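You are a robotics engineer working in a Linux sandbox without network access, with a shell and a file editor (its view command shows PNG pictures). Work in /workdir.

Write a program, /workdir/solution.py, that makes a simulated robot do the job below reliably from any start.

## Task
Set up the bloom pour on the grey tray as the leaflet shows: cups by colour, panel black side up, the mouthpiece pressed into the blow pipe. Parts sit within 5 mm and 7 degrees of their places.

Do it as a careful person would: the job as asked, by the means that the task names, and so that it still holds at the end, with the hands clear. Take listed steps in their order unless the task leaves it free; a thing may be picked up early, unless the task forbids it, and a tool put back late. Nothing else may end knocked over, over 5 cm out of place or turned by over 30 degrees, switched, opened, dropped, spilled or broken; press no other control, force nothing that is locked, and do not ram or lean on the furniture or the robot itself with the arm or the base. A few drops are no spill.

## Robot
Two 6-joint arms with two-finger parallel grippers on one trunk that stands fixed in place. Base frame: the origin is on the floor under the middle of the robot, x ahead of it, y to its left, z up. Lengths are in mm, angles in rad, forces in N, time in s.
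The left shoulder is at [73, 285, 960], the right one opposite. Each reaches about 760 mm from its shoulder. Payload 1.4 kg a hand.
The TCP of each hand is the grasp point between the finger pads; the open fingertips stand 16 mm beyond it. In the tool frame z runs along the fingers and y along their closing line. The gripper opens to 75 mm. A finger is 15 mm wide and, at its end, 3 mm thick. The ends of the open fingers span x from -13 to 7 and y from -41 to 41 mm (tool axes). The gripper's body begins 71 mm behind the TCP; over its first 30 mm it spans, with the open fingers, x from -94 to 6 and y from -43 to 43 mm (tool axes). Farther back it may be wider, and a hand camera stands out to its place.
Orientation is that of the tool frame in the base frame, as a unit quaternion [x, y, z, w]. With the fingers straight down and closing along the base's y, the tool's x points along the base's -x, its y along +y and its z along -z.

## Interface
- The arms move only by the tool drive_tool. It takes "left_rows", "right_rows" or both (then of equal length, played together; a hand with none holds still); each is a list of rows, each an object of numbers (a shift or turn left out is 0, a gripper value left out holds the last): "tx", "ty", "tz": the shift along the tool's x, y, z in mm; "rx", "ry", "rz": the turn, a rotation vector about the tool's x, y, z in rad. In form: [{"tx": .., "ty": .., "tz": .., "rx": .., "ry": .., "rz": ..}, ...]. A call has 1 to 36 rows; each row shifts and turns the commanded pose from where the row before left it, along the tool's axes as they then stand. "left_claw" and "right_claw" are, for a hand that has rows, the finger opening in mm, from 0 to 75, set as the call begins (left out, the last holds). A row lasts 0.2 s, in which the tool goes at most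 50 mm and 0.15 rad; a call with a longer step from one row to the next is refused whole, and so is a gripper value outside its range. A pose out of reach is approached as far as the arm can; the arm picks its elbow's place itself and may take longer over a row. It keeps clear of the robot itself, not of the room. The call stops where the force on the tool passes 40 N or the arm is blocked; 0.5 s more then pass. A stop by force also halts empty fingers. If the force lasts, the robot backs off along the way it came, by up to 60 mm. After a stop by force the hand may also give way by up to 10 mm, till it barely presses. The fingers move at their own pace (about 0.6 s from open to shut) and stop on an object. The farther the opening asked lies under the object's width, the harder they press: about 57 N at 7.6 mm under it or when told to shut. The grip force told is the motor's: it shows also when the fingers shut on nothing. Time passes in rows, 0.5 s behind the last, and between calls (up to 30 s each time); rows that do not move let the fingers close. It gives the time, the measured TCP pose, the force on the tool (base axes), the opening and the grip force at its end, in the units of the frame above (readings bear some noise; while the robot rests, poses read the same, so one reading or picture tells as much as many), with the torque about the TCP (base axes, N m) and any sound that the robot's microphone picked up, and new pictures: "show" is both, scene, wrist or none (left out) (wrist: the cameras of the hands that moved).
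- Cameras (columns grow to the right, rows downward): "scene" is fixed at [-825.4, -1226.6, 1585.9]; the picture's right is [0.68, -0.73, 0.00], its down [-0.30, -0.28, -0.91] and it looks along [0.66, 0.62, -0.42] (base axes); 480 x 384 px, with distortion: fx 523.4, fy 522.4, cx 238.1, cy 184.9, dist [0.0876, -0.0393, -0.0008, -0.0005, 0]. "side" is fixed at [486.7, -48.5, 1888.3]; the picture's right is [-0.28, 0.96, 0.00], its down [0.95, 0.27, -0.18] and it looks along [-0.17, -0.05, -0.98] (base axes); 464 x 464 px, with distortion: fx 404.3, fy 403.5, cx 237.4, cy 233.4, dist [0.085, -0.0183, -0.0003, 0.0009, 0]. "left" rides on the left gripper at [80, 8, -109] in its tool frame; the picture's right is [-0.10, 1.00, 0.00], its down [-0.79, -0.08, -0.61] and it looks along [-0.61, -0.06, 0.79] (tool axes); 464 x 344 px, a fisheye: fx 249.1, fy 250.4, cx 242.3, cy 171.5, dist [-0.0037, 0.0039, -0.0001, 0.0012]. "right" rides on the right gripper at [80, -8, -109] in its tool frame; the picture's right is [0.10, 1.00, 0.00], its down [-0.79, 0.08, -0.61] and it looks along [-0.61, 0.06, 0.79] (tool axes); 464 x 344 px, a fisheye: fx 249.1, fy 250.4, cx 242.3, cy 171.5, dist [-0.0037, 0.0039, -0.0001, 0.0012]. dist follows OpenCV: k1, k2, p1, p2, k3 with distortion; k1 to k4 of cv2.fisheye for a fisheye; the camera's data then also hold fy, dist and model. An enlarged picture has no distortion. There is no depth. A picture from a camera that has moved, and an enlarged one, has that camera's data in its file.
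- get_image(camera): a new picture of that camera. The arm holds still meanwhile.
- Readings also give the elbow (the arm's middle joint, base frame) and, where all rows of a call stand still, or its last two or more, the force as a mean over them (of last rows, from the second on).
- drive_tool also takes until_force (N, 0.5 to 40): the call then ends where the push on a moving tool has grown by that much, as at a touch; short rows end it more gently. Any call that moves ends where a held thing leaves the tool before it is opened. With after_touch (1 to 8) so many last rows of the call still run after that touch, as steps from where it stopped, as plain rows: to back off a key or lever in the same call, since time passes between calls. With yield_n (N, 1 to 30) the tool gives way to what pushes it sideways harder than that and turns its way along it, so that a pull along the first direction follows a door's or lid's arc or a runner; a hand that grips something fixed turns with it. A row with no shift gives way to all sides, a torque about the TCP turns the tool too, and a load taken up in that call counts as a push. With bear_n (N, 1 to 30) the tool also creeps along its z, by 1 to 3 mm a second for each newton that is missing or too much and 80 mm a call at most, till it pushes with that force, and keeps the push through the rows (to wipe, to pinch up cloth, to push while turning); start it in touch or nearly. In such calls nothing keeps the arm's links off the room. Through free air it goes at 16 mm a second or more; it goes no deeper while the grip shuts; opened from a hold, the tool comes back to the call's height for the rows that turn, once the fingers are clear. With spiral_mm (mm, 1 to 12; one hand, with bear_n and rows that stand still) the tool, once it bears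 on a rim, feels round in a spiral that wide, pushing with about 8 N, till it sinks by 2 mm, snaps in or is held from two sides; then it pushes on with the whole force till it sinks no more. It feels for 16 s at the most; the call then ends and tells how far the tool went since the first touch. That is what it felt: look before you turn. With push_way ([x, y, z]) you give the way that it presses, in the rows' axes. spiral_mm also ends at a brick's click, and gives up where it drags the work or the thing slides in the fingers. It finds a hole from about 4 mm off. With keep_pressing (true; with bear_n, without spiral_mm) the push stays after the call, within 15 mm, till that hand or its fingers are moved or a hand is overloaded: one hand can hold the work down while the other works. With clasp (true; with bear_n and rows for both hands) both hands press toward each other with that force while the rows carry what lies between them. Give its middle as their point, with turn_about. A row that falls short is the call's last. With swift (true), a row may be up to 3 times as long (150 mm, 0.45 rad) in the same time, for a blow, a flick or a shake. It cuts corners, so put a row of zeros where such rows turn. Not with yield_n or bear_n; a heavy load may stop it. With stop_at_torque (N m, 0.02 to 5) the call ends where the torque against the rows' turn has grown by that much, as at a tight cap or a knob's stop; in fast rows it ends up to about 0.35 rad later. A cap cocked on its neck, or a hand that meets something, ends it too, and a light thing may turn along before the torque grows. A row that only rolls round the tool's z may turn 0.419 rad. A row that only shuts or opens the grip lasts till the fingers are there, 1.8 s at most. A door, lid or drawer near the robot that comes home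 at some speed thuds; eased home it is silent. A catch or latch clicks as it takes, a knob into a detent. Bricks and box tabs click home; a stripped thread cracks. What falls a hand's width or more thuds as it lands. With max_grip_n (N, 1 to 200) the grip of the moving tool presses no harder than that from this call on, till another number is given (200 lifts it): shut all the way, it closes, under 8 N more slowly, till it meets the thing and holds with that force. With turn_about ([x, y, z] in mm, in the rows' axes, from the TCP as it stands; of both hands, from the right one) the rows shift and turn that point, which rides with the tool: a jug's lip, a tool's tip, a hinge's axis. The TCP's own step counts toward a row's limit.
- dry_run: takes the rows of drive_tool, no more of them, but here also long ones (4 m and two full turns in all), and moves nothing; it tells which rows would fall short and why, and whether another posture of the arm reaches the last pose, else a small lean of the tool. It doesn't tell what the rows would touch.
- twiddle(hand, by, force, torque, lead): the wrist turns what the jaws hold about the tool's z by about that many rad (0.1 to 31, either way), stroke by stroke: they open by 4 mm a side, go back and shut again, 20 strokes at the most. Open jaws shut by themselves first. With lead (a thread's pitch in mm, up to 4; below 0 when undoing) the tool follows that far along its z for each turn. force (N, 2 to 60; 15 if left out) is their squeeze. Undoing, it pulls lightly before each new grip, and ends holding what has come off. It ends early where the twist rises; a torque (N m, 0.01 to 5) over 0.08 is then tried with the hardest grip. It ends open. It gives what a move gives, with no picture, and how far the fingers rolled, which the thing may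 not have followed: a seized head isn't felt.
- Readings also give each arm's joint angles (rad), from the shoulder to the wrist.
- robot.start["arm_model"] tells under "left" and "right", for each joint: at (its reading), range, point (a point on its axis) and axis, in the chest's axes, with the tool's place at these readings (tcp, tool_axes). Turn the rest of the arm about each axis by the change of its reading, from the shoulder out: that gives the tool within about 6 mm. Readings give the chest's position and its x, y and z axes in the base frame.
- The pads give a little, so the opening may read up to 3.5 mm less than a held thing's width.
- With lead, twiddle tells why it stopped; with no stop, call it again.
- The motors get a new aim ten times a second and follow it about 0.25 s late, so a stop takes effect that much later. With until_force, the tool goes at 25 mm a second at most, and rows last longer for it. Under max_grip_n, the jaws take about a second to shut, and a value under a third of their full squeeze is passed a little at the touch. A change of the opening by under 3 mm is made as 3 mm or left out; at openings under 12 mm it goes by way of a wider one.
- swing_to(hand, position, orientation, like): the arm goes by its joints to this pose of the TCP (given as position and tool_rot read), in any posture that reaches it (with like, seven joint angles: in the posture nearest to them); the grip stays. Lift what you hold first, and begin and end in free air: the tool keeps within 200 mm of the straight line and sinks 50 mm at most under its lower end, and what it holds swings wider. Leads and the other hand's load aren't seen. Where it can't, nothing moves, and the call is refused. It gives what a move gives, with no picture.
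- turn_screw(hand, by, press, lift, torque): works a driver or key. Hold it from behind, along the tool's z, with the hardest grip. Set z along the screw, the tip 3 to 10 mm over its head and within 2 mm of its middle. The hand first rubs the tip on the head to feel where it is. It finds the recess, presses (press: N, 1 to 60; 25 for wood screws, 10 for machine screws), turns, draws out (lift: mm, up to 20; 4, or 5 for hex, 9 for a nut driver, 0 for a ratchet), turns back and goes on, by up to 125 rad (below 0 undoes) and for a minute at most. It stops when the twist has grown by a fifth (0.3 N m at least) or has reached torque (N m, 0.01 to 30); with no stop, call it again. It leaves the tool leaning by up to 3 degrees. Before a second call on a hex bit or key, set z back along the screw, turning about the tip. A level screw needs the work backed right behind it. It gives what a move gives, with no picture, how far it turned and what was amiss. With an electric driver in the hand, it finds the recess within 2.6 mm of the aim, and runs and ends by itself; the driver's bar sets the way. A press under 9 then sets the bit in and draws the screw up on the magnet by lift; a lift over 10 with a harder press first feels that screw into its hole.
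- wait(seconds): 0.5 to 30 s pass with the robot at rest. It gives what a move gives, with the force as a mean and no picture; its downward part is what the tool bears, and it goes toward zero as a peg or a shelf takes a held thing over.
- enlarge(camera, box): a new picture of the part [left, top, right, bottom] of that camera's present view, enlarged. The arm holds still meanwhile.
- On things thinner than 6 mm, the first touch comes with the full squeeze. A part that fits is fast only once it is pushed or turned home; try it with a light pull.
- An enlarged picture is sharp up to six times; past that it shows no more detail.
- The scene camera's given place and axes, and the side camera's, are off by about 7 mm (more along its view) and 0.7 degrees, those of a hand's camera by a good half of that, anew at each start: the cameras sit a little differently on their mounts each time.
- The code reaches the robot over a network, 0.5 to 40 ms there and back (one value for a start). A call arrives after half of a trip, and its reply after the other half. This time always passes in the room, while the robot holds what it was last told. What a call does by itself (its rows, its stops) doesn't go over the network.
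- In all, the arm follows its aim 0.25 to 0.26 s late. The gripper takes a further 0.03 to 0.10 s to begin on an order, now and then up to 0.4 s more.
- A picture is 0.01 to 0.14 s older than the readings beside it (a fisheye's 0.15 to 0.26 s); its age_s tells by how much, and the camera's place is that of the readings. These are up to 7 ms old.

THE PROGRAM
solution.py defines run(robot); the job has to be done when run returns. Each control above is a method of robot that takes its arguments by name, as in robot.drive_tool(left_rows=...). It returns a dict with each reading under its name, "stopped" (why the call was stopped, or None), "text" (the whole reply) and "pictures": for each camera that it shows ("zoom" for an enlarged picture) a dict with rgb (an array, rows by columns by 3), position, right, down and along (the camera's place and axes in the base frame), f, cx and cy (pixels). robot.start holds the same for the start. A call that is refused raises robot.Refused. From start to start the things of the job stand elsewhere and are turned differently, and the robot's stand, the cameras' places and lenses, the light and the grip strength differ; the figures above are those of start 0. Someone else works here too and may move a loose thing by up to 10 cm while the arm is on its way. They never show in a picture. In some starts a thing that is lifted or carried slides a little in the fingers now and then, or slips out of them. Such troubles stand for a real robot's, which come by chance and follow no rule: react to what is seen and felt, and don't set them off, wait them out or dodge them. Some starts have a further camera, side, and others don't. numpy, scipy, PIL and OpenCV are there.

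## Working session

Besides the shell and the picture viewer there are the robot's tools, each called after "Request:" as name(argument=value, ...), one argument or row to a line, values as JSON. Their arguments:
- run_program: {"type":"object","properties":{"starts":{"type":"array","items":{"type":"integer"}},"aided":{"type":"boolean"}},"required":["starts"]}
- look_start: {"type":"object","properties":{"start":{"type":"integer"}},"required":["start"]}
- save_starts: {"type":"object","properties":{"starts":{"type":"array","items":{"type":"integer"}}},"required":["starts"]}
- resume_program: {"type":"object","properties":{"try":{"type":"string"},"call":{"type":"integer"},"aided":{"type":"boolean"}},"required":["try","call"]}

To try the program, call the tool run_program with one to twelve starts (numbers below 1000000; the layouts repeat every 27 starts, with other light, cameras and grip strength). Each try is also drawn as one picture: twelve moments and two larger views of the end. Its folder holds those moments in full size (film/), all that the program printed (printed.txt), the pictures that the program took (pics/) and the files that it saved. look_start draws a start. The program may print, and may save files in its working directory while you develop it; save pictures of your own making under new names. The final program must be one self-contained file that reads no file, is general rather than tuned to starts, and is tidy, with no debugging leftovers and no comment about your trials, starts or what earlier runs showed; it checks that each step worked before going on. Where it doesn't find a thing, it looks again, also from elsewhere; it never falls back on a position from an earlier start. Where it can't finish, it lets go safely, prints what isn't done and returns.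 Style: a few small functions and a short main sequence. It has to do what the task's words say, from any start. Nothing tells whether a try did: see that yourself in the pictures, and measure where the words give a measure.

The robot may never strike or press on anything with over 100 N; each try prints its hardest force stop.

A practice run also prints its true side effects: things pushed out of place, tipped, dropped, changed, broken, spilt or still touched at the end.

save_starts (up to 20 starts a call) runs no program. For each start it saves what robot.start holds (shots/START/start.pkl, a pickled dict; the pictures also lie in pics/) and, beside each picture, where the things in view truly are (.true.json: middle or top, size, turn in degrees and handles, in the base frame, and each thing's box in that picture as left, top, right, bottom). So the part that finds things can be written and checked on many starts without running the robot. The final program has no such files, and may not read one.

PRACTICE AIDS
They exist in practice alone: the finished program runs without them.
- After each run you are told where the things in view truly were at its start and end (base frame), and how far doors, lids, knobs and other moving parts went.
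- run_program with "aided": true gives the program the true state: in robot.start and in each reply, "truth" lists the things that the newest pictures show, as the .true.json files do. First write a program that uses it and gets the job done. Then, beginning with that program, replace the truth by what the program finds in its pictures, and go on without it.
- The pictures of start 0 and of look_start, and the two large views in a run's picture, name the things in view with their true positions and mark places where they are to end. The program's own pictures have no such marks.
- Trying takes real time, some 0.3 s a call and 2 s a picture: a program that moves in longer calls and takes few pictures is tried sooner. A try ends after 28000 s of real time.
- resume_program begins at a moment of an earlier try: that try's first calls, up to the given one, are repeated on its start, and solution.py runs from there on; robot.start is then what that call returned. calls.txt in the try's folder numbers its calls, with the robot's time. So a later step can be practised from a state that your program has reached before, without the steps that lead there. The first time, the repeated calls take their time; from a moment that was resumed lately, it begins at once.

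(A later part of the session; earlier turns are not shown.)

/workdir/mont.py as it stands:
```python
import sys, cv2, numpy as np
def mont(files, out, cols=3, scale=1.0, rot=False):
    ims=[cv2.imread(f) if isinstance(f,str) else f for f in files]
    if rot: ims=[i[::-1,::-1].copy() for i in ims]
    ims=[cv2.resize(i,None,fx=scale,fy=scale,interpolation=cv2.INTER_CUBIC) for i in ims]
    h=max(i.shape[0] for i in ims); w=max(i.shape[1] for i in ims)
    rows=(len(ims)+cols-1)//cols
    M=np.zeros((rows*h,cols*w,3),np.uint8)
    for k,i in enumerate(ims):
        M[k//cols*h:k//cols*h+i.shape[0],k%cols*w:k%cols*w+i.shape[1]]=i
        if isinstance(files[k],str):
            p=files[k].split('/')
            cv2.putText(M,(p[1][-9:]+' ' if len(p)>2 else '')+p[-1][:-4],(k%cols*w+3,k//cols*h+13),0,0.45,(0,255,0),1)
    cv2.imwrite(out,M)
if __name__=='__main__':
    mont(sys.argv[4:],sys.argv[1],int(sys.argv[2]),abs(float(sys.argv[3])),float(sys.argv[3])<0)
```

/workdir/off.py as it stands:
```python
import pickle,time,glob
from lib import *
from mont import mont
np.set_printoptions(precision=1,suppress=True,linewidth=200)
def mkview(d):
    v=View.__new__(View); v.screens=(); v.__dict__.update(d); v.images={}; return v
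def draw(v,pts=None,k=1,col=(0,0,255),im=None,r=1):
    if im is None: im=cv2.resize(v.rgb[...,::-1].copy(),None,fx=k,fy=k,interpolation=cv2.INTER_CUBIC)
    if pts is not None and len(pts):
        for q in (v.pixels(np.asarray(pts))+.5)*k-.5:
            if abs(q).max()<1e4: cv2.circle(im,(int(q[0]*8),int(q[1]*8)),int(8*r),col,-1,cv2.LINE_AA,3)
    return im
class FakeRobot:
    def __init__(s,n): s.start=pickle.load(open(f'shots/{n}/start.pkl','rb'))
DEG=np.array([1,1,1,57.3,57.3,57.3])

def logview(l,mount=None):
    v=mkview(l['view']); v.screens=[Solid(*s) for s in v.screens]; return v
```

```bash
cd /workdir; cat src/a_geometry.py src/c_vision.py
```

```text
"""Sets up the bloom pour on the grey tray, in the order of the leaflet.

All places are in the tray's frame: origin on the board under the tray's middle, x towards
the row of rings, z up; lengths in mm. The hands' cameras find the tray and the parts by
fitting their outlines to the pictures, and every picture also corrects the arm's model.
"""
import contextlib
import copy
import itertools
from dataclasses import dataclass

import cv2
import numpy as np
from scipy.optimize import linear_sum_assignment
from scipy.sparse.csgraph import dijkstra
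from scipy.spatial import ConvexHull
from scipy.spatial.transform import Rotation


class Trouble(Exception):
    """A step did not work out."""


class NoWay(Trouble):
    """An arm cannot get there."""


class Lost(Exception):
    """A part is out of the robot's power."""


# ---------------------------------------------------------------- poses and the arm's joints

X, Y, Z = np.eye(3)
JOINT_LOW = np.array([-2.5, -1.536, 0.035, -1.536, -1.535, -2.059])
JOINT_HIGH = np.array([2.5, 2.059, 3.054, 1.536, 1.535, 2.059])
SHOULDER, UPPER_ARM, FOREARM, WRIST, HAND = 20.0, 264.0, (-60.0, 0.0, 245.0), 74.0, (44.0, 0.0, 166.3)
UNSTRETCHED = np.zeros(2)


def shift(offset):
    offset = np.asarray(offset, float)
    pose = np.broadcast_to(np.eye(4), offset.shape[:-1] + (4, 4)).copy()
    pose[..., :3, 3] = offset
    return pose


def turn(axis, angle):
    """A turn about the x, y or z axis (0, 1, 2)."""
    pose = shift(np.zeros(np.shape(angle) + (3,)))
    i, j = (axis + 1) % 3, (axis + 2) % 3
    pose[..., i, i] = pose[..., j, j] = np.cos(angle)
    pose[..., j, i], pose[..., i, j] = np.sin(angle), -np.sin(angle)
    return pose


def moved_by(step):
    """The pose of a shift followed by a rotation vector."""
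    step = np.asarray(step, float)
    pose = shift(step[..., :3])
    turns = Rotation.from_rotvec(step[..., 3:].reshape(-1, 3)).as_matrix()
    pose[..., :3, :3] = turns.reshape(step.shape[:-1] + (3, 3))
    return pose


def step_between(a, b):
    """The shift and rotation vector that lead from pose a to pose b, in a's axes."""
    pose = inverse(a) @ b
    turns = Rotation.from_matrix(pose[..., :3, :3].reshape(-1, 3, 3)).as_rotvec()
    return np.concatenate([pose[..., :3, 3], turns.reshape(pose.shape[:-2] + (3,))], -1)


def way_length(a, b):
    """The length (mm) of the way between two poses, or of the arc that their turn gives the hand."""
    step = step_between(a, b)
    return max(np.linalg.norm(step[:3]), 280 * np.linalg.norm(step[3:]))


def inverse(pose):
    return np.linalg.inv(pose)


def carry(pose, points):
    return np.asarray(points, float) @ np.swapaxes(pose[..., :3, :3], -1, -2) + pose[..., None, :3, 3]


def between(a, b, shares):
    """Poses along the straight way from a to b."""
    return a @ moved_by(np.multiply.outer(shares, step_between(a, b)))


def raised(pose, height):
    return shift(height * Z) @ pose


def unit(v):
    return v / (np.linalg.norm(v, axis=-1, keepdims=True) + 1e-12)


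def heading(pose):
    return np.arctan2(pose[1, 0], pose[0, 0])


def lean(pose):
    return np.arccos(np.clip(pose[2, 2], -1, 1))


def upright(pose):
    return shift(pose[:3, 3]) @ turn(2, heading(pose))


def pointing(yaw, pitch):
    """Fingers down, then pitched away from the hand's camera, then yawed."""
    return turn(2, yaw) @ turn(1, np.pi - np.asarray(pitch))


def link_frames(q, stretch=UNSTRETCHED):
    """Forearm, wrist link and tool in the arm's own frame; `stretch` lengthens the two long links."""
    upper = turn(2, q[..., 0]) @ shift(SHOULDER * X) @ turn(1, q[..., 1])
    fore = upper @ shift((UPPER_ARM + stretch[..., :1]) * Z) @ turn(1, q[..., 2])
    wrist = fore @ shift(FOREARM + stretch[..., 1:] * Z) @ turn(1, q[..., 3])
    tool = wrist @ shift(WRIST * Z) @ turn(0, q[..., 4]) @ turn(2, q[..., 5]) @ shift(HAND)
    return fore, wrist, tool


def forward(q, stretch=UNSTRETCHED):
    return link_frames(q, stretch)[-1]


def backward(tool, stretch=UNSTRETCHED):
    """The joint angles for a tool pose in the arm's own frame; out of reach, the arm is straight."""
    centre = (tool @ shift(-np.array(HAND)))[..., :3, 3]
    swing = np.arctan2(centre[..., 1], centre[..., 0])
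    flat = turn(2, -swing) @ tool
    pitch = np.arctan2(flat[..., 0, 2], flat[..., 2, 2]) % (2 * np.pi)
    side = -np.arcsin(np.clip(flat[..., 1, 2], -1, 1))
    out = np.hypot(centre[..., 0], centre[..., 1]) - SHOULDER - WRIST * np.sin(pitch)
    up = centre[..., 2] - WRIST * np.cos(pitch)
    upper, length = UPPER_ARM + stretch[0], FOREARM[2] + stretch[1]
    fore = np.hypot(FOREARM[0], length)
    bend = np.arccos(np.clip((out ** 2 + up ** 2 - upper ** 2 - fore ** 2) / (2 * upper * fore), -1, 1))
    shoulder = np.arctan2(out, up) - np.arctan2(fore * np.sin(bend), upper + fore * np.cos(bend))
    elbow = bend + np.arctan2(-FOREARM[0], length)
    rest = turn(0, -side) @ turn(1, -pitch) @ flat
    roll = np.arctan2(rest[..., 1, 0], rest[..., 0, 0])
    return np.stack([swing, shoulder, elbow, pitch - shoulder - elbow, side, roll], -1)


def joint_room(q):
    """How far (rad) the joints are from their limits and from a straight elbow."""
    return np.minimum(np.minimum(q - JOINT_LOW, JOINT_HIGH - q).min(-1), (q[..., 2] - 0.42) / 2)


# ---------------------------------------------------------------- fitting outlines to pictures

FINE, WIDE = (3.0, 2.0, 1.2, 0.8, 0.5, 0.4), (8.0, 6.0, 4.0, 3.0, 2.0, 1.2, 0.8, 0.5)


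class View:
    """A picture, its lens, the camera's pose, and in the camera's frame the robot's parts that screen it."""

    def __init__(self, picture, pose, screens=()):
        self.screens = screens
        self.rgb = picture["rgb"]
        self.images = {}
        self.focal = np.array([picture["f"], picture.get("fy", picture["f"])])
        self.middle = np.array([picture["cx"], picture["cy"]])
        self.fisheye = picture["dist"] if picture.get("model") == "fisheye" else None
        self.size = np.array(self.rgb.shape[1::-1])
        self.pose = pose

    def pixels(self, points):
        local = (points - self.pose[:3, 3]) @ self.pose[:3, :3]
        if self.fisheye is None:
            scale = 1 / np.maximum(local[..., 2], 1e-3)
        else:
            radius = np.hypot(local[..., 0], local[..., 1]) + 1e-9
            angle = np.arctan2(radius, local[..., 2])
            scale = angle * np.polyval([*self.fisheye[::-1], 1], angle ** 2) / radius
        return local[..., :2] * scale[..., None] * self.focal + self.middle

    def scale(self, points):
        """Pixels for each mm at these points."""
        return self.focal[0] / np.median(np.linalg.norm(points - self.pose[:3, 3], axis=1))

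    def holds(self, pixels, border=3):
        return ((pixels > border) & (pixels < self.size - 1 - border)).all(-1)

    def shows(self, points, border=3):
        screened = hidden(carry(inverse(self.pose), points), np.zeros(3), self.screens, 1.0)
        return self.holds(self.pixels(points), border) & ~screened

    def colours(self, pixels, blur=1.15):
        if blur not in self.images:
            self.images[blur] = cv2.GaussianBlur(self.rgb.astype(np.float32), (0, 0), 0.6 * blur)
        grid = np.clip(pixels, -9, 2000).astype(np.float32).reshape(-1, pixels.shape[-2], 2)
        parts = [cv2.remap(self.images[blur], grid[k:k + 30000], None, cv2.INTER_LINEAR, borderMode=cv2.BORDER_REPLICATE)
                 for k in range(0, len(grid), 30000)]
        return np.concatenate(parts).reshape(pixels.shape[:-1] + (3,))

    def trace(self, edges):
        """Pixels of edge points and the directions across the edges, pointing out of the thing."""
        points = edges[..., POINT]
        pixels = self.pixels(points)
        along = unit(self.pixels(points + 0.1 * edges[..., ALONG]) - pixels)
        across = along[..., ::-1] * (1, -1)
        outward = self.pixels(points + 0.1 * edges[..., OUTWARD]) - pixels
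        return pixels, across * np.where((across * outward).sum(-1, keepdims=True) < 0, -1, 1)

    def find_edges(self, edges, spread):
        """For each edge point: the offset (px) of the likeliest edge in the picture, and whether there is one."""
        pixels, across = self.trace(edges)
        reach = int(2.5 * spread) + 2
        offsets = np.arange(-reach, reach + 0.1, 0.5)
        line = pixels[:, None] + offsets[:, None] * across[:, None]
        beside = across[:, None, ::-1] * (1, -1)
        profile = sum(self.colours(line + k * beside) for k in (-1, 0, 1)) / 3
        step = contrast(profile[:, :-2] - profile[:, 2:], edges[:, None, TONE])
        low, mid, high = step[:, :-2], step[:, 1:-1], step[:, 2:]
        merit = np.where((mid >= low) & (mid > high) & (mid > FAINTEST_EDGE), mid, 0) ** 0.5
        merit = merit * np.exp(-0.5 * (offsets[2:-2] / spread) ** 2)
        best = (np.arange(len(edges)), merit.argmax(1))
        fine = 0.25 * (low - high)[best] / np.minimum((low - 2 * mid + high)[best], -1e-6)
        found = merit[best] > 0
        return np.where(found, offsets[2:-2][best[1]] + fine, 0), found, across


FAINTEST_EDGE = 2.0


def contrast(difference, tone):
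    """A colour step in the expected sense, or its plain size where no sense is expected."""
    return np.where(tone.any(-1), (difference * tone).sum(-1), np.linalg.norm(difference, axis=-1) / 1.7)


def hidden(points, eye, solids, margin):
    """Which points have one of the solids between them and the eye."""
    blocked = np.zeros(len(points), bool)
    balls = np.array([solid.ball for solid in solids]).reshape(-1, 4) - (*eye, -2)
    passing = (balls[:, :3] ** 2).sum(1) - (unit(points - eye) @ balls[:, :3].T) ** 2 < balls[:, 3] ** 2
    for solid, near in zip(solids, passing.T):
        if near.any():
            start = points[near] @ solid.planes[:, :3].T + solid.planes[:, 3] - margin
            slope = solid.planes @ np.r_[eye, 1] - margin - start
            cut = -start / np.where(np.abs(slope) < 1e-9, 1e-9, slope)
            enter, leave = np.where(slope < 0, cut, 0).max(1), np.where(slope >= 0, cut, 1).min(1)
            blocked[near] |= np.maximum(enter, 0) < leave
    return blocked


def visible_edges(view, shape, pose, others):
    """The shape's edges that this view should show, in the shape's own frame."""
    eye = (inverse(pose) @ view.pose)[:3, 3]
    edges = shape.outline(eye)
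    edges = edges[view.shows(carry(pose, edges[:, POINT]))]
    edges = edges[~hidden(edges[:, POINT], eye, shape.solids, -0.4)]
    return edges[~hidden(carry(pose, edges[:, POINT]), view.pose[:3, 3], others, 0.8)]


class Fit:
    """Moves a shape from a guessed pose until its outline lies on the edges in the views.

    `doubt` is the covariance of the guess in the shape's frame; `others` are solids that may hide it.
    The result holds the pose, the share of the outline that was seen, and what the edges tell.
    """

    def __init__(self, views, shape, guess, doubt, others=(), spreads=FINE, start=np.zeros(6)):
        self.pose, self.step = guess @ moved_by(start), start
        prior = np.linalg.inv(doubt)
        for count, spread in enumerate(spreads):
            if count % 2 == 0:
                outlines = [visible_edges(view, shape, self.pose, others) for view in views]
            rows = [self.measure(view, edges, guess, spread) for view, edges in zip(views, outlines) if len(edges)]
            if not rows:
                self.expected = self.seen = self.share = 0
                return
            slopes, offsets, found, widths = (np.concatenate(part) for part in zip(*rows))
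            offsets = offsets + slopes @ self.step
            for _ in range(4):
                trust = found / (1 + ((offsets - slopes @ self.step) / widths) ** 2) ** 2
                weighted = slopes.T * trust / (1 + 3 * widths ** 2)
                self.weight, self.pull = weighted @ slopes, weighted @ offsets
                self.step = np.linalg.solve(self.weight + prior, self.pull)
            self.pose = guess @ moved_by(self.step)
        self.expected, self.seen = len(trust), int((trust > 0.25).sum())
        self.share = self.seen / self.expected

    @property
    def good(self):
        return self.seen > 20 and self.share > 0.5

    def measure(self, view, edges, guess, spread):
        points = carry(self.pose, edges[:, POINT])
        width = max(1.0, spread * view.scale(points))
        offsets, found, across = view.find_edges(placed(edges, self.pose), width)
        nudged = guess @ moved_by(self.step + 1e-4 * np.eye(6))
        slopes = ((view.pixels(carry(nudged, edges[:, POINT])) - view.pixels(points)) * across).sum(-1).T / 1e-4
        return slopes, offsets, found, np.full(len(edges), 0.7 * width)


def doubt(shifts, turns):
    """A covariance from standard deviations in mm and degrees."""
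    return np.diag(np.r_[np.broadcast_to(shifts, 3), np.radians(np.broadcast_to(turns, 3))] ** 2)


def match_scores(view, edges, blur, offsets=np.zeros((1, 3))):
    """How well placed edges match the picture, summed over each set of edges or for each offset; `blur` in px."""
    across = blur * view.trace(edges)[1]
    pixels = view.pixels(edges[..., POINT] + offsets[:, None])
    step, drift = (contrast(view.colours(pixels - way, blur) - view.colours(pixels + way, blur), edges[..., TONE])
                   for way in (across, across[..., ::-1] * (1, -1)))
    return ((step - np.abs(drift)) / (np.hypot(step, drift) + 8) * view.holds(pixels)).sum(-1)


def pose_scores(views, shape, pose, steps, others, grain):
    """How well the shape matches at each step from the pose, judged with a blur of `grain` mm."""
    scores = np.zeros(len(steps))
    for view in views:
        edges = visible_edges(view, shape, pose, others)
        if len(edges):
            sparse = edges[::len(edges) // 90 + 1]
            blur = max(1.2, round(grain * view.scale(carry(pose, sparse[:, POINT]))))
            scores += match_scores(view, placed(sparse, pose @ moved_by(steps)), blur) * len(edges) / len(sparse)
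    return scores


def best_fit(views, shape, guess, spread, others):
    """A fit near the guess or, where that is poor, a clearly better one from the best of many poses farther off."""
    fits = [Fit(views, shape, guess, spread, others)]
    if fits[0].share < 0.7 and fits[0].expected > 20:
        steps = np.random.default_rng(0).multivariate_normal(np.zeros(6), 6 * spread, 2500)
        for start in steps[np.argsort(-pose_scores(views, shape, guess, steps, others, 2.5))[:3]]:
            fits.append(Fit(views, shape, guess, 6 * spread, others, start=start))
    return max(fits, key=lambda each: each.seen * each.share * (1.3 if each is fits[0] else 1))


def grid_offsets(half_x, half_y, step):
    x, y = np.meshgrid(np.arange(-half_x, half_x + 0.1, step), np.arange(-half_y, half_y + 0.1, step))
    return np.stack([x.ravel(), y.ravel(), 0 * x.ravel()], 1)
```

```bash
cd /workdir; cat x/dbg.py; cat st.py; cat lg.sh; cat sh2.py; ls runs | tail -12; ls runs/044_start0 | head -80 | tr '\n' ' '; nproc
```

```text
import pickle, time, sys, traceback
np.set_printoptions(precision=1, suppress=True, linewidth=200)
LOG=[]; DEG=np.array([1,1,1,57.3,57.3,57.3]); T0=time.time(); CALLS=[0]; BENCH=[]
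def P(x,y,z,yaw=0,pitch=0): return shift((x,y,z))@pointing(np.radians(yaw),np.radians(pitch))
TRUTH=[]; TIMES={}; DBG=open('dbg.txt','w')
def dbg(*a): print(*a,file=DBG,flush=True)
class Counted:
    def __init__(s,r): s.r=r; s.start=r.start; s.Refused=r.Refused
    def __getattr__(s,n):
        def f(**k):
            t=time.time()
            try: a=getattr(s.r,n)(**k); CALLS[0]+=1; TIMES[n]=TIMES.get(n,0)+np.array([1,time.time()-t])
            except s.Refused as e: CALLS[0]+=1; dbg('   REFUSED',CALLS[0],n,str(e)[:200]); raise
            if 'truth' in a and n in('get_image','enlarge'): TRUTH[:]=a['truth']
            if a.get('stopped'): dbg('   STOP',CALLS[0],a['stopped'])
            if 'out of reach' in a.get('text',''): dbg('   REACH',CALLS[0],a['text'][a['text'].find('out of reach'):][:160])
            if n in('drive_tool','swing_to'):
                for line in a['text'].split('\n'):
                    if line and not line.startswith(('left_','right_','time_s','chest','stopped','left joints allow','right joints allow','stops so far')) and 'out of reach' not in line: dbg('   TEXT',CALLS[0],line[:250])
            return a
        return f
def wrap(owner,name,after):
    old=getattr(owner,name) if not isinstance(owner,dict) else owner[name]
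    def new(*a,**k):
        r=old(*a,**k); after(r,*a,**k); return r
    new.__name__=name
    if isinstance(owner,dict): owner[name]=new
    else: setattr(owner,name,new)
def _pic(v,self,around=None):
    f=sys._getframe(1); names=[]
    while f and len(names)<4:
        if f.f_code.co_name not in('new','look','<listcomp>'): names.append(f.f_code.co_name)
        f=f.f_back
    LOG.append(dict(tag='<'.join(names),side=self.side,v=v,tool=self.pose,angles=self.angles,gap=self.gap,mount=self.mount,held=str(self.held),hold=self.hold,t=self.reply['time_s'],call=CALLS[0],things=snap()))
def snap(): return [(t.kind.name,t.paint,t.pose) for t in BENCH[0].things] if BENCH else []
def resnap():
    for l in LOG[-2:]:
        if l['t']==LOG[-1]['t']: l['things']=snap()
wrap(Hand,'picture',_pic)
wrap(Bench,'__init__',lambda r,self,*a: BENCH.append(self))
def fs(f): return f'{f.seen}/{f.share:.2f}'
wrap(Hand,'calibrate',lambda f,self,*a: f.expected and dbg(f'  #{len(LOG)-1} cal{"" if a[3] is FIT_NOISE else 2} {self.side[0]} {fs(f)}',f.step*DEG))
_creep=Hand.creep
def creep(self,goal,tol=3.0,point=np.zeros(3),*a):
    c=CALLS[0]; start=self.pose; TR.clear(); r=_creep(self,goal,tol,point,*a)
    p0,p1=carry(start,[point])[0],carry(goal,[point])[0]; u=unit(p1-p0); d=np.array([carry(T,[point])[0]-p0 for T in TR]); w=np.linalg.norm(d-np.outer(d@u,u),axis=1).max() if len(TR) else 0
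    dbg(f'  creep {np.linalg.norm(p1-p0):.0f}mm n{CALLS[0]-c}','' if r else 'FAIL',carry(self.pose,[point])[0]-p1,f'w{w:.1f} f{np.linalg.norm(self.reply[self.side+"_force"]):.0f}'); return r
Hand.creep=creep; TR=[]
wrap(Hand,'nudge',lambda r,self,*a,**k: TR.append(self.pose))
wrap(Hand,'grip',lambda r,self,o,*a: dbg(f"  grip {o:.0f} -> {self.gap:.1f} {self.reply[self.side+'_grasp_force']:.1f}N z {self.pose[2,3]:.1f}"))
MOVES=[]
def _fr(r,self,aims): MOVES.append(dict(side=self.side,aims=aims,motors=self.motor_angles(),held=str(self.held),t=self.reply['time_s'],force=self.reply[self.side+'_force'],gap=self.gap,squeeze=self.squeeze,torque=self.reply[self.side+'_wrist_torque'],call=CALLS[0],leads=self.leads.copy(),stopped=self.reply['stopped']))
wrap(Hand,'follow_readings',_fr)
G=globals()
def terr(t):
    h=BENCH[0].hands[1]; d=np.round((np.array([47.7,73.1])-h.errors[PLACE][:2])/50)*50; o=np.r_[d+(342.3,-3.1),729]
    mid={'cup':25,'bottle':42,'pot':30,'panel':3,'stick':65,'pipe':73}.get(t.kind.name)
    c=[x for x in TRUTH if t.kind.name in x['name'] and (not t.paint or t.paint in x['name'])]
    if not c or mid is None: return ''
    p=carry(t.pose,[mid*Z])[0]+o; x=min(c,key=lambda x:np.linalg.norm(p-x['centre'])); return 'ERR'+str(p-x['centre'])
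wrap(G,'refit',lambda f,b,v,t: (dbg(f'  #{len(LOG)-1} refit {t} {fs(f)}',f.step*DEG,'->',t.pose[:3,3],f'yaw {np.degrees(heading(t.pose)):.0f} lean {np.degrees(lean(t.pose)):.1f}',terr(t)),resnap()))
wrap(G,'measure_hold',lambda f,b,v,h: (dbg(f'  #{len(LOG)-1} hold {fs(f)}',f.step*DEG,terr(h.held)),resnap()))
def _way(legs,b,*a):
    save(b)
    for l in legs:
        T=l.rest@l.take; y=T[:3,1]
        dbg(f"== call {CALLS[0]} t{time.time()-T0:.0f} {l.hand.side} {l.thing} {l.rest[:2,3]} -> {l.place.pose[:3,3]} cost {l.cost:.0f} yaw {np.degrees(np.arctan2(-y[0],y[1])):.0f} pitch {np.degrees(np.arccos(-T[2,2])):.0f} h {l.grasp[2,3]:.0f}")
wrap(G,'next_way',_way)
wrap(G,'take_hold',lambda r,h,*a: dbg(f'  took {h.gap} {h.squeeze}N z {h.pose[2,3]:.0f}'))
wrap(G,'put',lambda r,b,l: dbg(f'  PUT {l.thing} misfit',np.round(misfit(l.thing,l.place),1)))
_relocate=relocate
def relocate(b,t): dbg(f'  RELOCATE {t}'); _relocate(b,t); dbg(f'  found {t}',t.pose[:3,3])
HAND_KEYS=('errors','covariance','leads','aim','angles','mount')
def save(b):
    st=dict(hands=[{k:getattr(h,k) for k in HAND_KEYS} for h in b.hands],things=[(t.kind.name,t.paint,t.pose,t.place and (b.things.index(t.place.base) if t.place.base else -1)) for t in b.things],
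            holders=[(s.corners,s.planes) for s in b.holders],stick_holders=b.stick_holders,replies=[{k:v for k,v in h.reply.items() if k!='pictures'} for h in b.hands],start=START[0],calls=CALLS[0])
    pickle.dump(st,open(f'state{CALLS[0]}.pkl','wb'))
START=[]
def make_bench(robot,state=None):
    robot=Counted(robot)
    if state: st=pickle.load(open(state,'rb')); robot.start=st['start']; CALLS[0]=st['calls']
    START.append(robot.start)
    b=Bench([Hand(robot,s) for s in ('left','right')])
    if state:
        for h,d,r in zip(b.hands,st['hands'],st['replies']): h.__dict__.update(d); h.reply=r
        for n,p,pose,placed_ in st['things']:
            t=Thing([k for k in KINDS if k.name==n][0],pose); t.paint=p; t.place=None if placed_ is None or placed_ is False else Place(pose)
            if p: t.shape=cup_shape(p,True)
            b.things.append(t)
        for t in b.all(STICK):
            for c in b.all(CUP):
                if t.place and np.linalg.norm((t.pose-c.pose)[:2,3])<15: t.place.base=c; t.place.offset=inverse(c.pose)@t.pose
        b.holders=[Solid(*s) for s in st['holders']]; b.stick_holders=st['stick_holders']; b.unexplored=[]
    return b
def dump():
    for l in LOG:
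        l['view']={k:x for k,x in l.pop('v').__dict__.items() if k!='images'}; l['view']['screens']=[(s.corners.astype('f4'),s.planes.astype('f4')) for s in l['view']['screens']]
    pickle.dump((LOG,[(h.errors,h.leads) for h in BENCH[0].hands]),open('log.pkl','wb')); pickle.dump(MOVES,open('moves.pkl','wb'))
from off import *
def load(path):
    st=pickle.load(open(path,'rb')); r=FakeRobot(0); r.start=st['start']; b=Bench([Hand(r,s) for s in ('left','right')])
    for h,d,rp in zip(b.hands,st['hands'],st['replies']): h.__dict__.update(d); h.reply=rp
    for n,p,pose,pl in st['things']:
        t=Thing([k for k in KINDS if k.name==n][0],pose); t.paint=p; t.place=Place(pose) if pl not in (None,False) or type(pl) is int else None
        if p: t.shape=cup_shape(p,True)
        b.things.append(t)
    b.holders=[Solid(*s) for s in st['holders']]; b.stick_holders=st['stick_holders']; b.unexplored=[]
    return b
#!/bin/bash
# lg.sh RUN [grep-pattern] : compact debug log
grep -v -e "#[0-9]* cal" -e "joints allow" -e "stops so far" runs/$1/dbg.txt | sed -e 's/\[ */[/g; s/  */ /g; s/ \]/]/g; s/-0\. /0 /g; s/\. / /g; s/\.\]/]/g'
from off import *
import sys
# overlays of the tray marks and logged things on logged views: RUN cols scale idx...
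LOG=pickle.load(open(sys.argv[1]+'/log.pkl','rb'))[0]
marks=tray_shape()[0]; K={k.name:k for k in (CUP,BOTTLE,POT,PANEL,STICK,PIPE,MOUTHPIECE)}
k=float(sys.argv[3]); ims=[]
for i in [int(a) for a in sys.argv[4:]]:
    l=LOG[i]; v=logview(l); kk=k*464/v.rgb.shape[1]
    th=[]
    for n,p,pose in l['things']:
        t=Thing(K[n],pose)
        if p: t.shape=cup_shape(p,True)
        th.append(t)
    sol=[s for t in th for s in t.solids]
    im=draw(v,visible_edges(v,marks,np.eye(4),sol)[:,POINT],kk,(0,0,255),r=0.7)
    for t in th:
        e=visible_edges(v,t.shape,t.pose,[s for o in th if o is not t for s in o.solids])
        draw(v,carry(t.pose,e[:,POINT]),kk,(0,255,0),im,0.7)
    im=im[::-1,::-1].copy(); cv2.putText(im,f"{i} {l['tag'][:40]}",(3,14),0,0.5,(0,255,255),1); ims.append(im)
mont(ims,'v/a.png',int(sys.argv[2]),1)
039_start9
040_start9
041_start9
042_start0
042_start1
042_start3
042_start6
043_start1
044_start0
044_start2
044_start4
044_start7
calls.txt dbg.txt film film.png log.pkl moves.pkl pics printed.txt solution.py state149.pkl state174.pkl state221.pkl state289.pkl state348.pkl state36.pkl state373.pkl state421.pkl state474.pkl state525.pkl state579.pkl state636.pkl state710.pkl state781.pkl state92.pkl 2
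```

```bash
cd /workdir; cat src/b_shapes.py; cat off.py | head -60
```

```text
# ---------------------------------------------------------------- shapes of the tray, the parts and the hand

POINT, ALONG, OUTWARD, TONE = (slice(k, k + 3) for k in (0, 3, 6, 9))

# A tone weighs the step in red, green and blue from the outside of an edge to its inside.
LIGHT, DARK, ANY = np.full(3, 1 / 3), np.full(3, -1 / 3), np.zeros(3)
TEAL, GREY, BLACK = (-1.0, 0.2, 0.2), (-0.6, 0.0, 0.8), (-0.8, -0.2, 0.3)
PAINTS = {"yellow": (0.4, 0.4, -0.8), "pink": (0.65, -0.95, 0.0), "purple": (0.0, -0.95, 0.65),
          "white": LIGHT, "black": DARK}


def edge_rows(points, along, outward, tone):
    return np.concatenate([np.broadcast_to(part, np.shape(points)) for part in (points, along, outward, tone)], -1)


def placed(edges, pose):
    turned = [edges[:, part] @ np.swapaxes(pose[..., :3, :3], -1, -2) for part in (ALONG, OUTWARD)]
    return edge_rows(carry(pose, edges[:, POINT]), *turned, edges[:, TONE])


def spokes(count):
    angles = np.arange(count) * 2 * np.pi / count
    return np.stack([np.cos(angles), np.sin(angles), 0 * angles], 1)


def box(low, high):
    return np.array(list(itertools.product(*zip(low, high))), float)


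def lathe(*profile):
    """The corners of a turned body; the profile lists (radius, height)."""
    count = 24 if max(radius for radius, _ in profile) < 16 else 48
    return np.vstack([radius * spokes(count) + height * Z for radius, height in profile])


class Solid:
    """A convex body, given by its corners and the planes of its faces."""

    def __init__(self, corners, planes=None):
        self.corners = corners
        self.planes = np.unique(ConvexHull(corners).equations.round(4), axis=0) if planes is None else planes
        self.low, self.high = corners.min(0), corners.max(0)
        self.ball = np.r_[self.low + self.high, np.linalg.norm(self.high - self.low)] / 2

    def at(self, pose):
        return Solid(carry(pose, self.corners), self.planes @ inverse(pose))

    def distance(self, points):
        return (points @ self.planes[:, :3].T + self.planes[:, 3]).max(-1)


class Shape:
    """Convex solids, and the edges that a camera sees of them, each with its expected tone."""

    def __init__(self):
        self.solids, self.parts = [], []

    def outline(self, eye):
        return np.vstack([np.zeros((0, 12))] + [part(eye) for part in self.parts])

    def at(self, pose):
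        return [solid.at(pose) for solid in self.solids]

    def add(self, shape, pose=np.eye(4)):
        self.solids.extend(shape.at(pose))
        self.parts.append(lambda eye: placed(shape.outline(inverse(pose)[:3] @ np.r_[eye, 1]), pose))
        return self

    def body(self, corners, tone=None):
        """A solid, and with a tone also its silhouette."""
        self.solids.append(Solid(corners))
        if tone is None:
            return self
        hull, edges, faces = ConvexHull(corners), [], []
        for (one, k), other in np.ndenumerate(hull.neighbors):
            normals = hull.equations[[one, other], :3]
            if one < other and normals[0] @ normals[1] < 0.99999:
                start, end = corners[np.delete(hull.simplices[one], k)]
                count = int(np.linalg.norm(end - start) / 3) + 1
                points = start + (np.arange(count)[:, None] + 0.5) / count * (end - start)
                edges.append(edge_rows(points, unit(end - start), unit(normals.sum(0)), tone))
                faces += [hull.equations[[one, other]]] * count
        edges, faces = np.vstack(edges), np.array(faces)
        self.parts.append(lambda eye: edges[(faces @ np.r_[eye, 1]).prod(1) < 0])
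        return self

    def line(self, start, end, outward, tone, step=2.5):
        start, end = np.array(start, float), np.array(end, float)
        count = int(np.linalg.norm(end - start) / step) + 2
        edges = edge_rows(start + np.linspace(0.08, 0.92, count)[:, None] * (end - start), unit(end - start), outward, tone)
        self.parts.append(lambda eye: edges)
        return self

    def circle(self, radius, z, tone, hole=False, keep=None):
        """`keep(eye, points, spokes)` picks the arcs that show from the eye."""
        out = spokes(int(np.clip(2.2 * radius, 24, 64)))
        points = radius * out + z * Z
        edges = edge_rows(points, np.cross(Z, out), -out if hole else out, tone)
        self.parts.append(lambda eye: edges if keep is None else edges[keep(eye, points, out)])
        return self

    def band(self, radius, z, tone):
        """The upper edge of a coloured band round a wall."""
        out = spokes(48)
        edges = edge_rows(radius * out + z * Z, np.cross(Z, out), Z, tone)
        self.parts.append(lambda eye: edges[(unit(eye - edges[:, POINT]) * out).sum(1) > 0.25])
        return self

    def face(self, shape, z):
        """Edges on a level face, which tell nothing when it is seen edge-on."""
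        self.parts.append(lambda eye: shape.outline(eye)[:None if unit(eye - z * Z)[2] > 0.15 else 0])
        return self


def near_side(eye, points, out):
    return ((eye - points) * out).sum(1) > 0


def far_side(eye, points, out):
    return ~near_side(eye, points, out)


def seen_through(radius, z):
    def keep(eye, points, _):
        crossing = points + (eye - points) * ((z - points[:, 2:]) / (eye[2] - points[:, 2:]))
        return np.linalg.norm(crossing[:, :2], axis=1) < radius
    return keep


def ring(outer, bore, top, tone):
    shape = Shape().circle(outer, top, tone, keep=far_side).circle(outer, FLOOR, tone, keep=near_side)
    shape.circle(bore, top, tone, True, seen_through(bore, FLOOR))
    return shape.circle(bore, FLOOR, tone, True, seen_through(bore, top))


FLOOR, RIM = 5.0, 12.0
RINGS = {paint: (112.0, 63.0 * k, FLOOR) for k, paint in enumerate(PAINTS, -2)}
BOTTLE_RING, SOCKET, PANEL_PLACE = (35.0, 128.0, FLOOR), (35.0, -132.0, FLOOR), (-50.0, 0.0, FLOOR + 60)
DISCS = [(6.0, 0.0, FLOOR), (-82.0, -54.0, FLOOR), (-82.0, 54.0, FLOOR)]


def tray_shape():
    """The marks on the tray, and as a second shape its raised parts, which the hand keeps off."""
    marks, raised_parts = Shape(), Shape()
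    holders = [(at, 27.8, 22.1, 20.0, PAINTS[paint]) for paint, at in RINGS.items()]
    for (x, y, _), outer, bore, top, tone in holders + [(BOTTLE_RING, 20.8, 15.0, 21.5, TEAL)]:
        marks.add(ring(outer, bore, top, tone), shift((x, y, 0)))
        raised_parts.add(Shape().body(lathe((outer, 0), (outer, top))), shift((x, y, 0)))
    socket = Shape().body(lathe((15, 0), (15, 39.7))).circle(15, 39.7, LIGHT, keep=far_side)
    socket.circle(7.6, 37.5, LIGHT, True)
    for shape in (marks, raised_parts):
        shape.add(socket, shift(SOCKET))
    for at in DISCS:
        marks.add(Shape().circle(30.4, 9.4, LIGHT), shift(at))
        raised_parts.add(Shape().body(lathe((35, 0), (31, 9.4))), shift(at))
    for out in (1, -1):
        x, y = 150.4 * out, 165.4 * out
        marks.line((x, -y, RIM), (x, y, RIM), out * X, GREY, 12).line((-x, y, RIM), (x, y, RIM), out * Y, GREY, 12)
        raised_parts.body(box((x, -y, 0), (x - 8 * out, y, RIM))).body(box((-x, y, 0), (x, y - 8 * out, RIM)))
    return marks, raised_parts


def cup_shape(paint=None, slot=False):
    """A lidded cup; its slot runs along y."""
    shape = Shape().body(lathe((19.0, 0.4), (24.5, 46)), ANY).body(lathe((25.3, 46), (25.3, 50)))
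    shape.circle(25.3, 50, LIGHT if paint is None else ANY, keep=far_side)
    top = Shape().circle(25.3, 50, LIGHT, keep=near_side) if paint is None else Shape()
    if paint not in (None, "white"):
        top.circle(18.9, 50, PAINTS[paint])
        shape.band(23.3, 36, PAINTS[paint])
    return shape.face(top.add(slot_shape()) if slot else top, 50)


def slot_shape():
    shape = Shape()
    for sign in (-1, 1):
        shape.line((2.9 * sign, -12, 50), (2.9 * sign, 12, 50), sign * X, ANY, 1.2)
        shape.line((-2.9, 12 * sign, 50), (2.9, 12 * sign, 50), sign * Y, ANY)
    return shape


def bottle_shape():
    shape = Shape().body(lathe((14, 0), (14, 52), (8, 59.5)), ANY)
    return shape.body(lathe((8, 59.5), (8, 72), (3, 84)), ANY)


def pot_shape():
    shape = Shape().body(lathe((47.2, 0.5), (47.2, 2)), LIGHT).body(lathe((42.3, 2), (42.3, 7), (39.6, 11)))
    shape.body(lathe((39.6, 11), (34.2, 45.6)), DARK).body(lathe((34.2, 45.6), (32.3, 53.5)), LIGHT)
    return shape.body(lathe((29.5, 53.5), (27.8, 60.3))).circle(28, 60, LIGHT, keep=far_side)


def panel_shape():
    return Shape().body(np.vstack([spokes(120) * (75, 110, 1) + z * Z for z in (1, 5)]), BLACK)


def stick_shape():
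    """A flat stick, wide along x."""
    end = 9 * spokes(16)[:9, [0, 2, 1]]
    rim = np.vstack([9 * Z - end, 121 * Z + end])
    return Shape().body(np.vstack([rim - Y, rim + Y]), ANY)


def stick_holder_shape():
    shape = Shape().body(box((-19, -13, 0), (19, 13, 30)), ANY)
    for out in (1, -1):
        x, y = 19 * out, 13 * out
        shape.line((x, -y, 30), (x, y, 30), out * X, ANY).line((-x, y, 30), (x, y, 30), out * Y, ANY)
    return shape


def pipe_shape():
    shape = Shape().body(lathe((5.5, 0), (10.2, 130)), ANY).body(lathe((11.5, 130), (11.5, 146)), ANY)
    return shape.circle(11.5, 146, LIGHT).circle(6.4, 143.5, LIGHT, True)


def mouthpiece_shape():
    return Shape().body(lathe((5.8, 0), (5.8, 86)), ANY).circle(5.8, 86, LIGHT).circle(4.2, 86, LIGHT, True)


FINGER_HEIGHTS, FINGER_THICKNESS = (-60, -50, -11, 16), (24, 23.7, 7.4, 2.6)
CAMERA_BALLS = [(x, 0, -118, 12) for x in (0, 20, 40, 60)] + [(88, y, -118, 17) for y in (-8, 8)]


def finger_back(z):
    return -7 - 0.673 * (16 - z)


def gripper_shape(gap):
    """The gripper as its own camera sees it, in the tool's frame."""
    shape = Shape().body(box((-94, -45, -101), (8, 45, -55)))
    for sign in (-1, 1):
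        def point(x, depth, z):
            return x, sign * (gap / 2 + 0.3 + depth), z
        for part in (slice(0, 3), slice(2, 4)):
            levels = zip(FINGER_HEIGHTS[part], FINGER_THICKNESS[part])
            shape.body(np.array([point(x, depth, z) for z, thick in levels for x in (7, finger_back(z)) for depth in (0, thick)]))
        shape.line(point(7, 2.6, 16), point(7, 7.4, -11), sign * Y, DARK).line(point(7, 7.4, -11), point(7, 23.7, -50), sign * Y, DARK)
        shape.line(point(-7, 0, 16), point(finger_back(-40), 0, -40), -X, DARK)
        shape.line(point(7, 0, 16), point(7, 2, 16), Z, DARK, 1.0)
    return shape


def gripper_balls(gap):
    """Balls (x, y, z, radius) that fill the gripper, its camera and its motor, in the tool's frame."""
    balls = []
    for z in (14.7, 10, 5, 0, -5, -11, -18, -26, -35, -44, -52):
        radius = np.interp(z, FINGER_HEIGHTS, FINGER_THICKNESS) / 2
        count = int((7 - finger_back(z)) / max(6, 1.6 * radius)) + 1
        balls += [(x, sign * (gap / 2 + radius), z, radius)
                  for x in np.linspace(7 - radius, finger_back(z) + radius, count) for sign in (-1, 1)]
    balls += [(x, y, z, 13) for x in (-83, -63, -44, -24, -4) for y in (-32, -11, 11, 32) for z in (-70, -88)]
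    balls += [(-44, 0, z, 30) for z in (-110, -130, -150, -170)]
    return np.array(balls + CAMERA_BALLS)


def arm_balls(root, angles, gap):
    """Centres and radii of balls that fill the forearm, the wrist link and the gripper."""
    forearm = np.array([(-60, 0, z, 34) for z in range(45, 246, 40)])
    wrist = np.array([(0, 0, 37, 30), (0, 0, 74, 32), (-48, 0, 74, 36), (-66, 0, 74, 36)])
    groups = [forearm, wrist, gripper_balls(gap)]
    centres = [carry(root @ link, group[:, :3]) for link, group in zip(link_frames(angles), groups)]
    return np.concatenate(centres, -2), np.vstack(groups)[:, 3]


import pickle,time,glob
from lib import *
from mont import mont
np.set_printoptions(precision=1,suppress=True,linewidth=200)
def mkview(d):
    v=View.__new__(View); v.screens=(); v.__dict__.update(d); v.images={}; return v
def draw(v,pts=None,k=1,col=(0,0,255),im=None,r=1):
    if im is None: im=cv2.resize(v.rgb[...,::-1].copy(),None,fx=k,fy=k,interpolation=cv2.INTER_CUBIC)
    if pts is not None and len(pts):
        for q in (v.pixels(np.asarray(pts))+.5)*k-.5:
            if abs(q).max()<1e4: cv2.circle(im,(int(q[0]*8),int(q[1]*8)),int(8*r),col,-1,cv2.LINE_AA,3)
    return im
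class FakeRobot:
    def __init__(s,n): s.start=pickle.load(open(f'shots/{n}/start.pkl','rb'))
DEG=np.array([1,1,1,57.3,57.3,57.3])

def logview(l,mount=None):
    v=mkview(l['view']); v.screens=[Solid(*s) for s in v.screens]; return v
```

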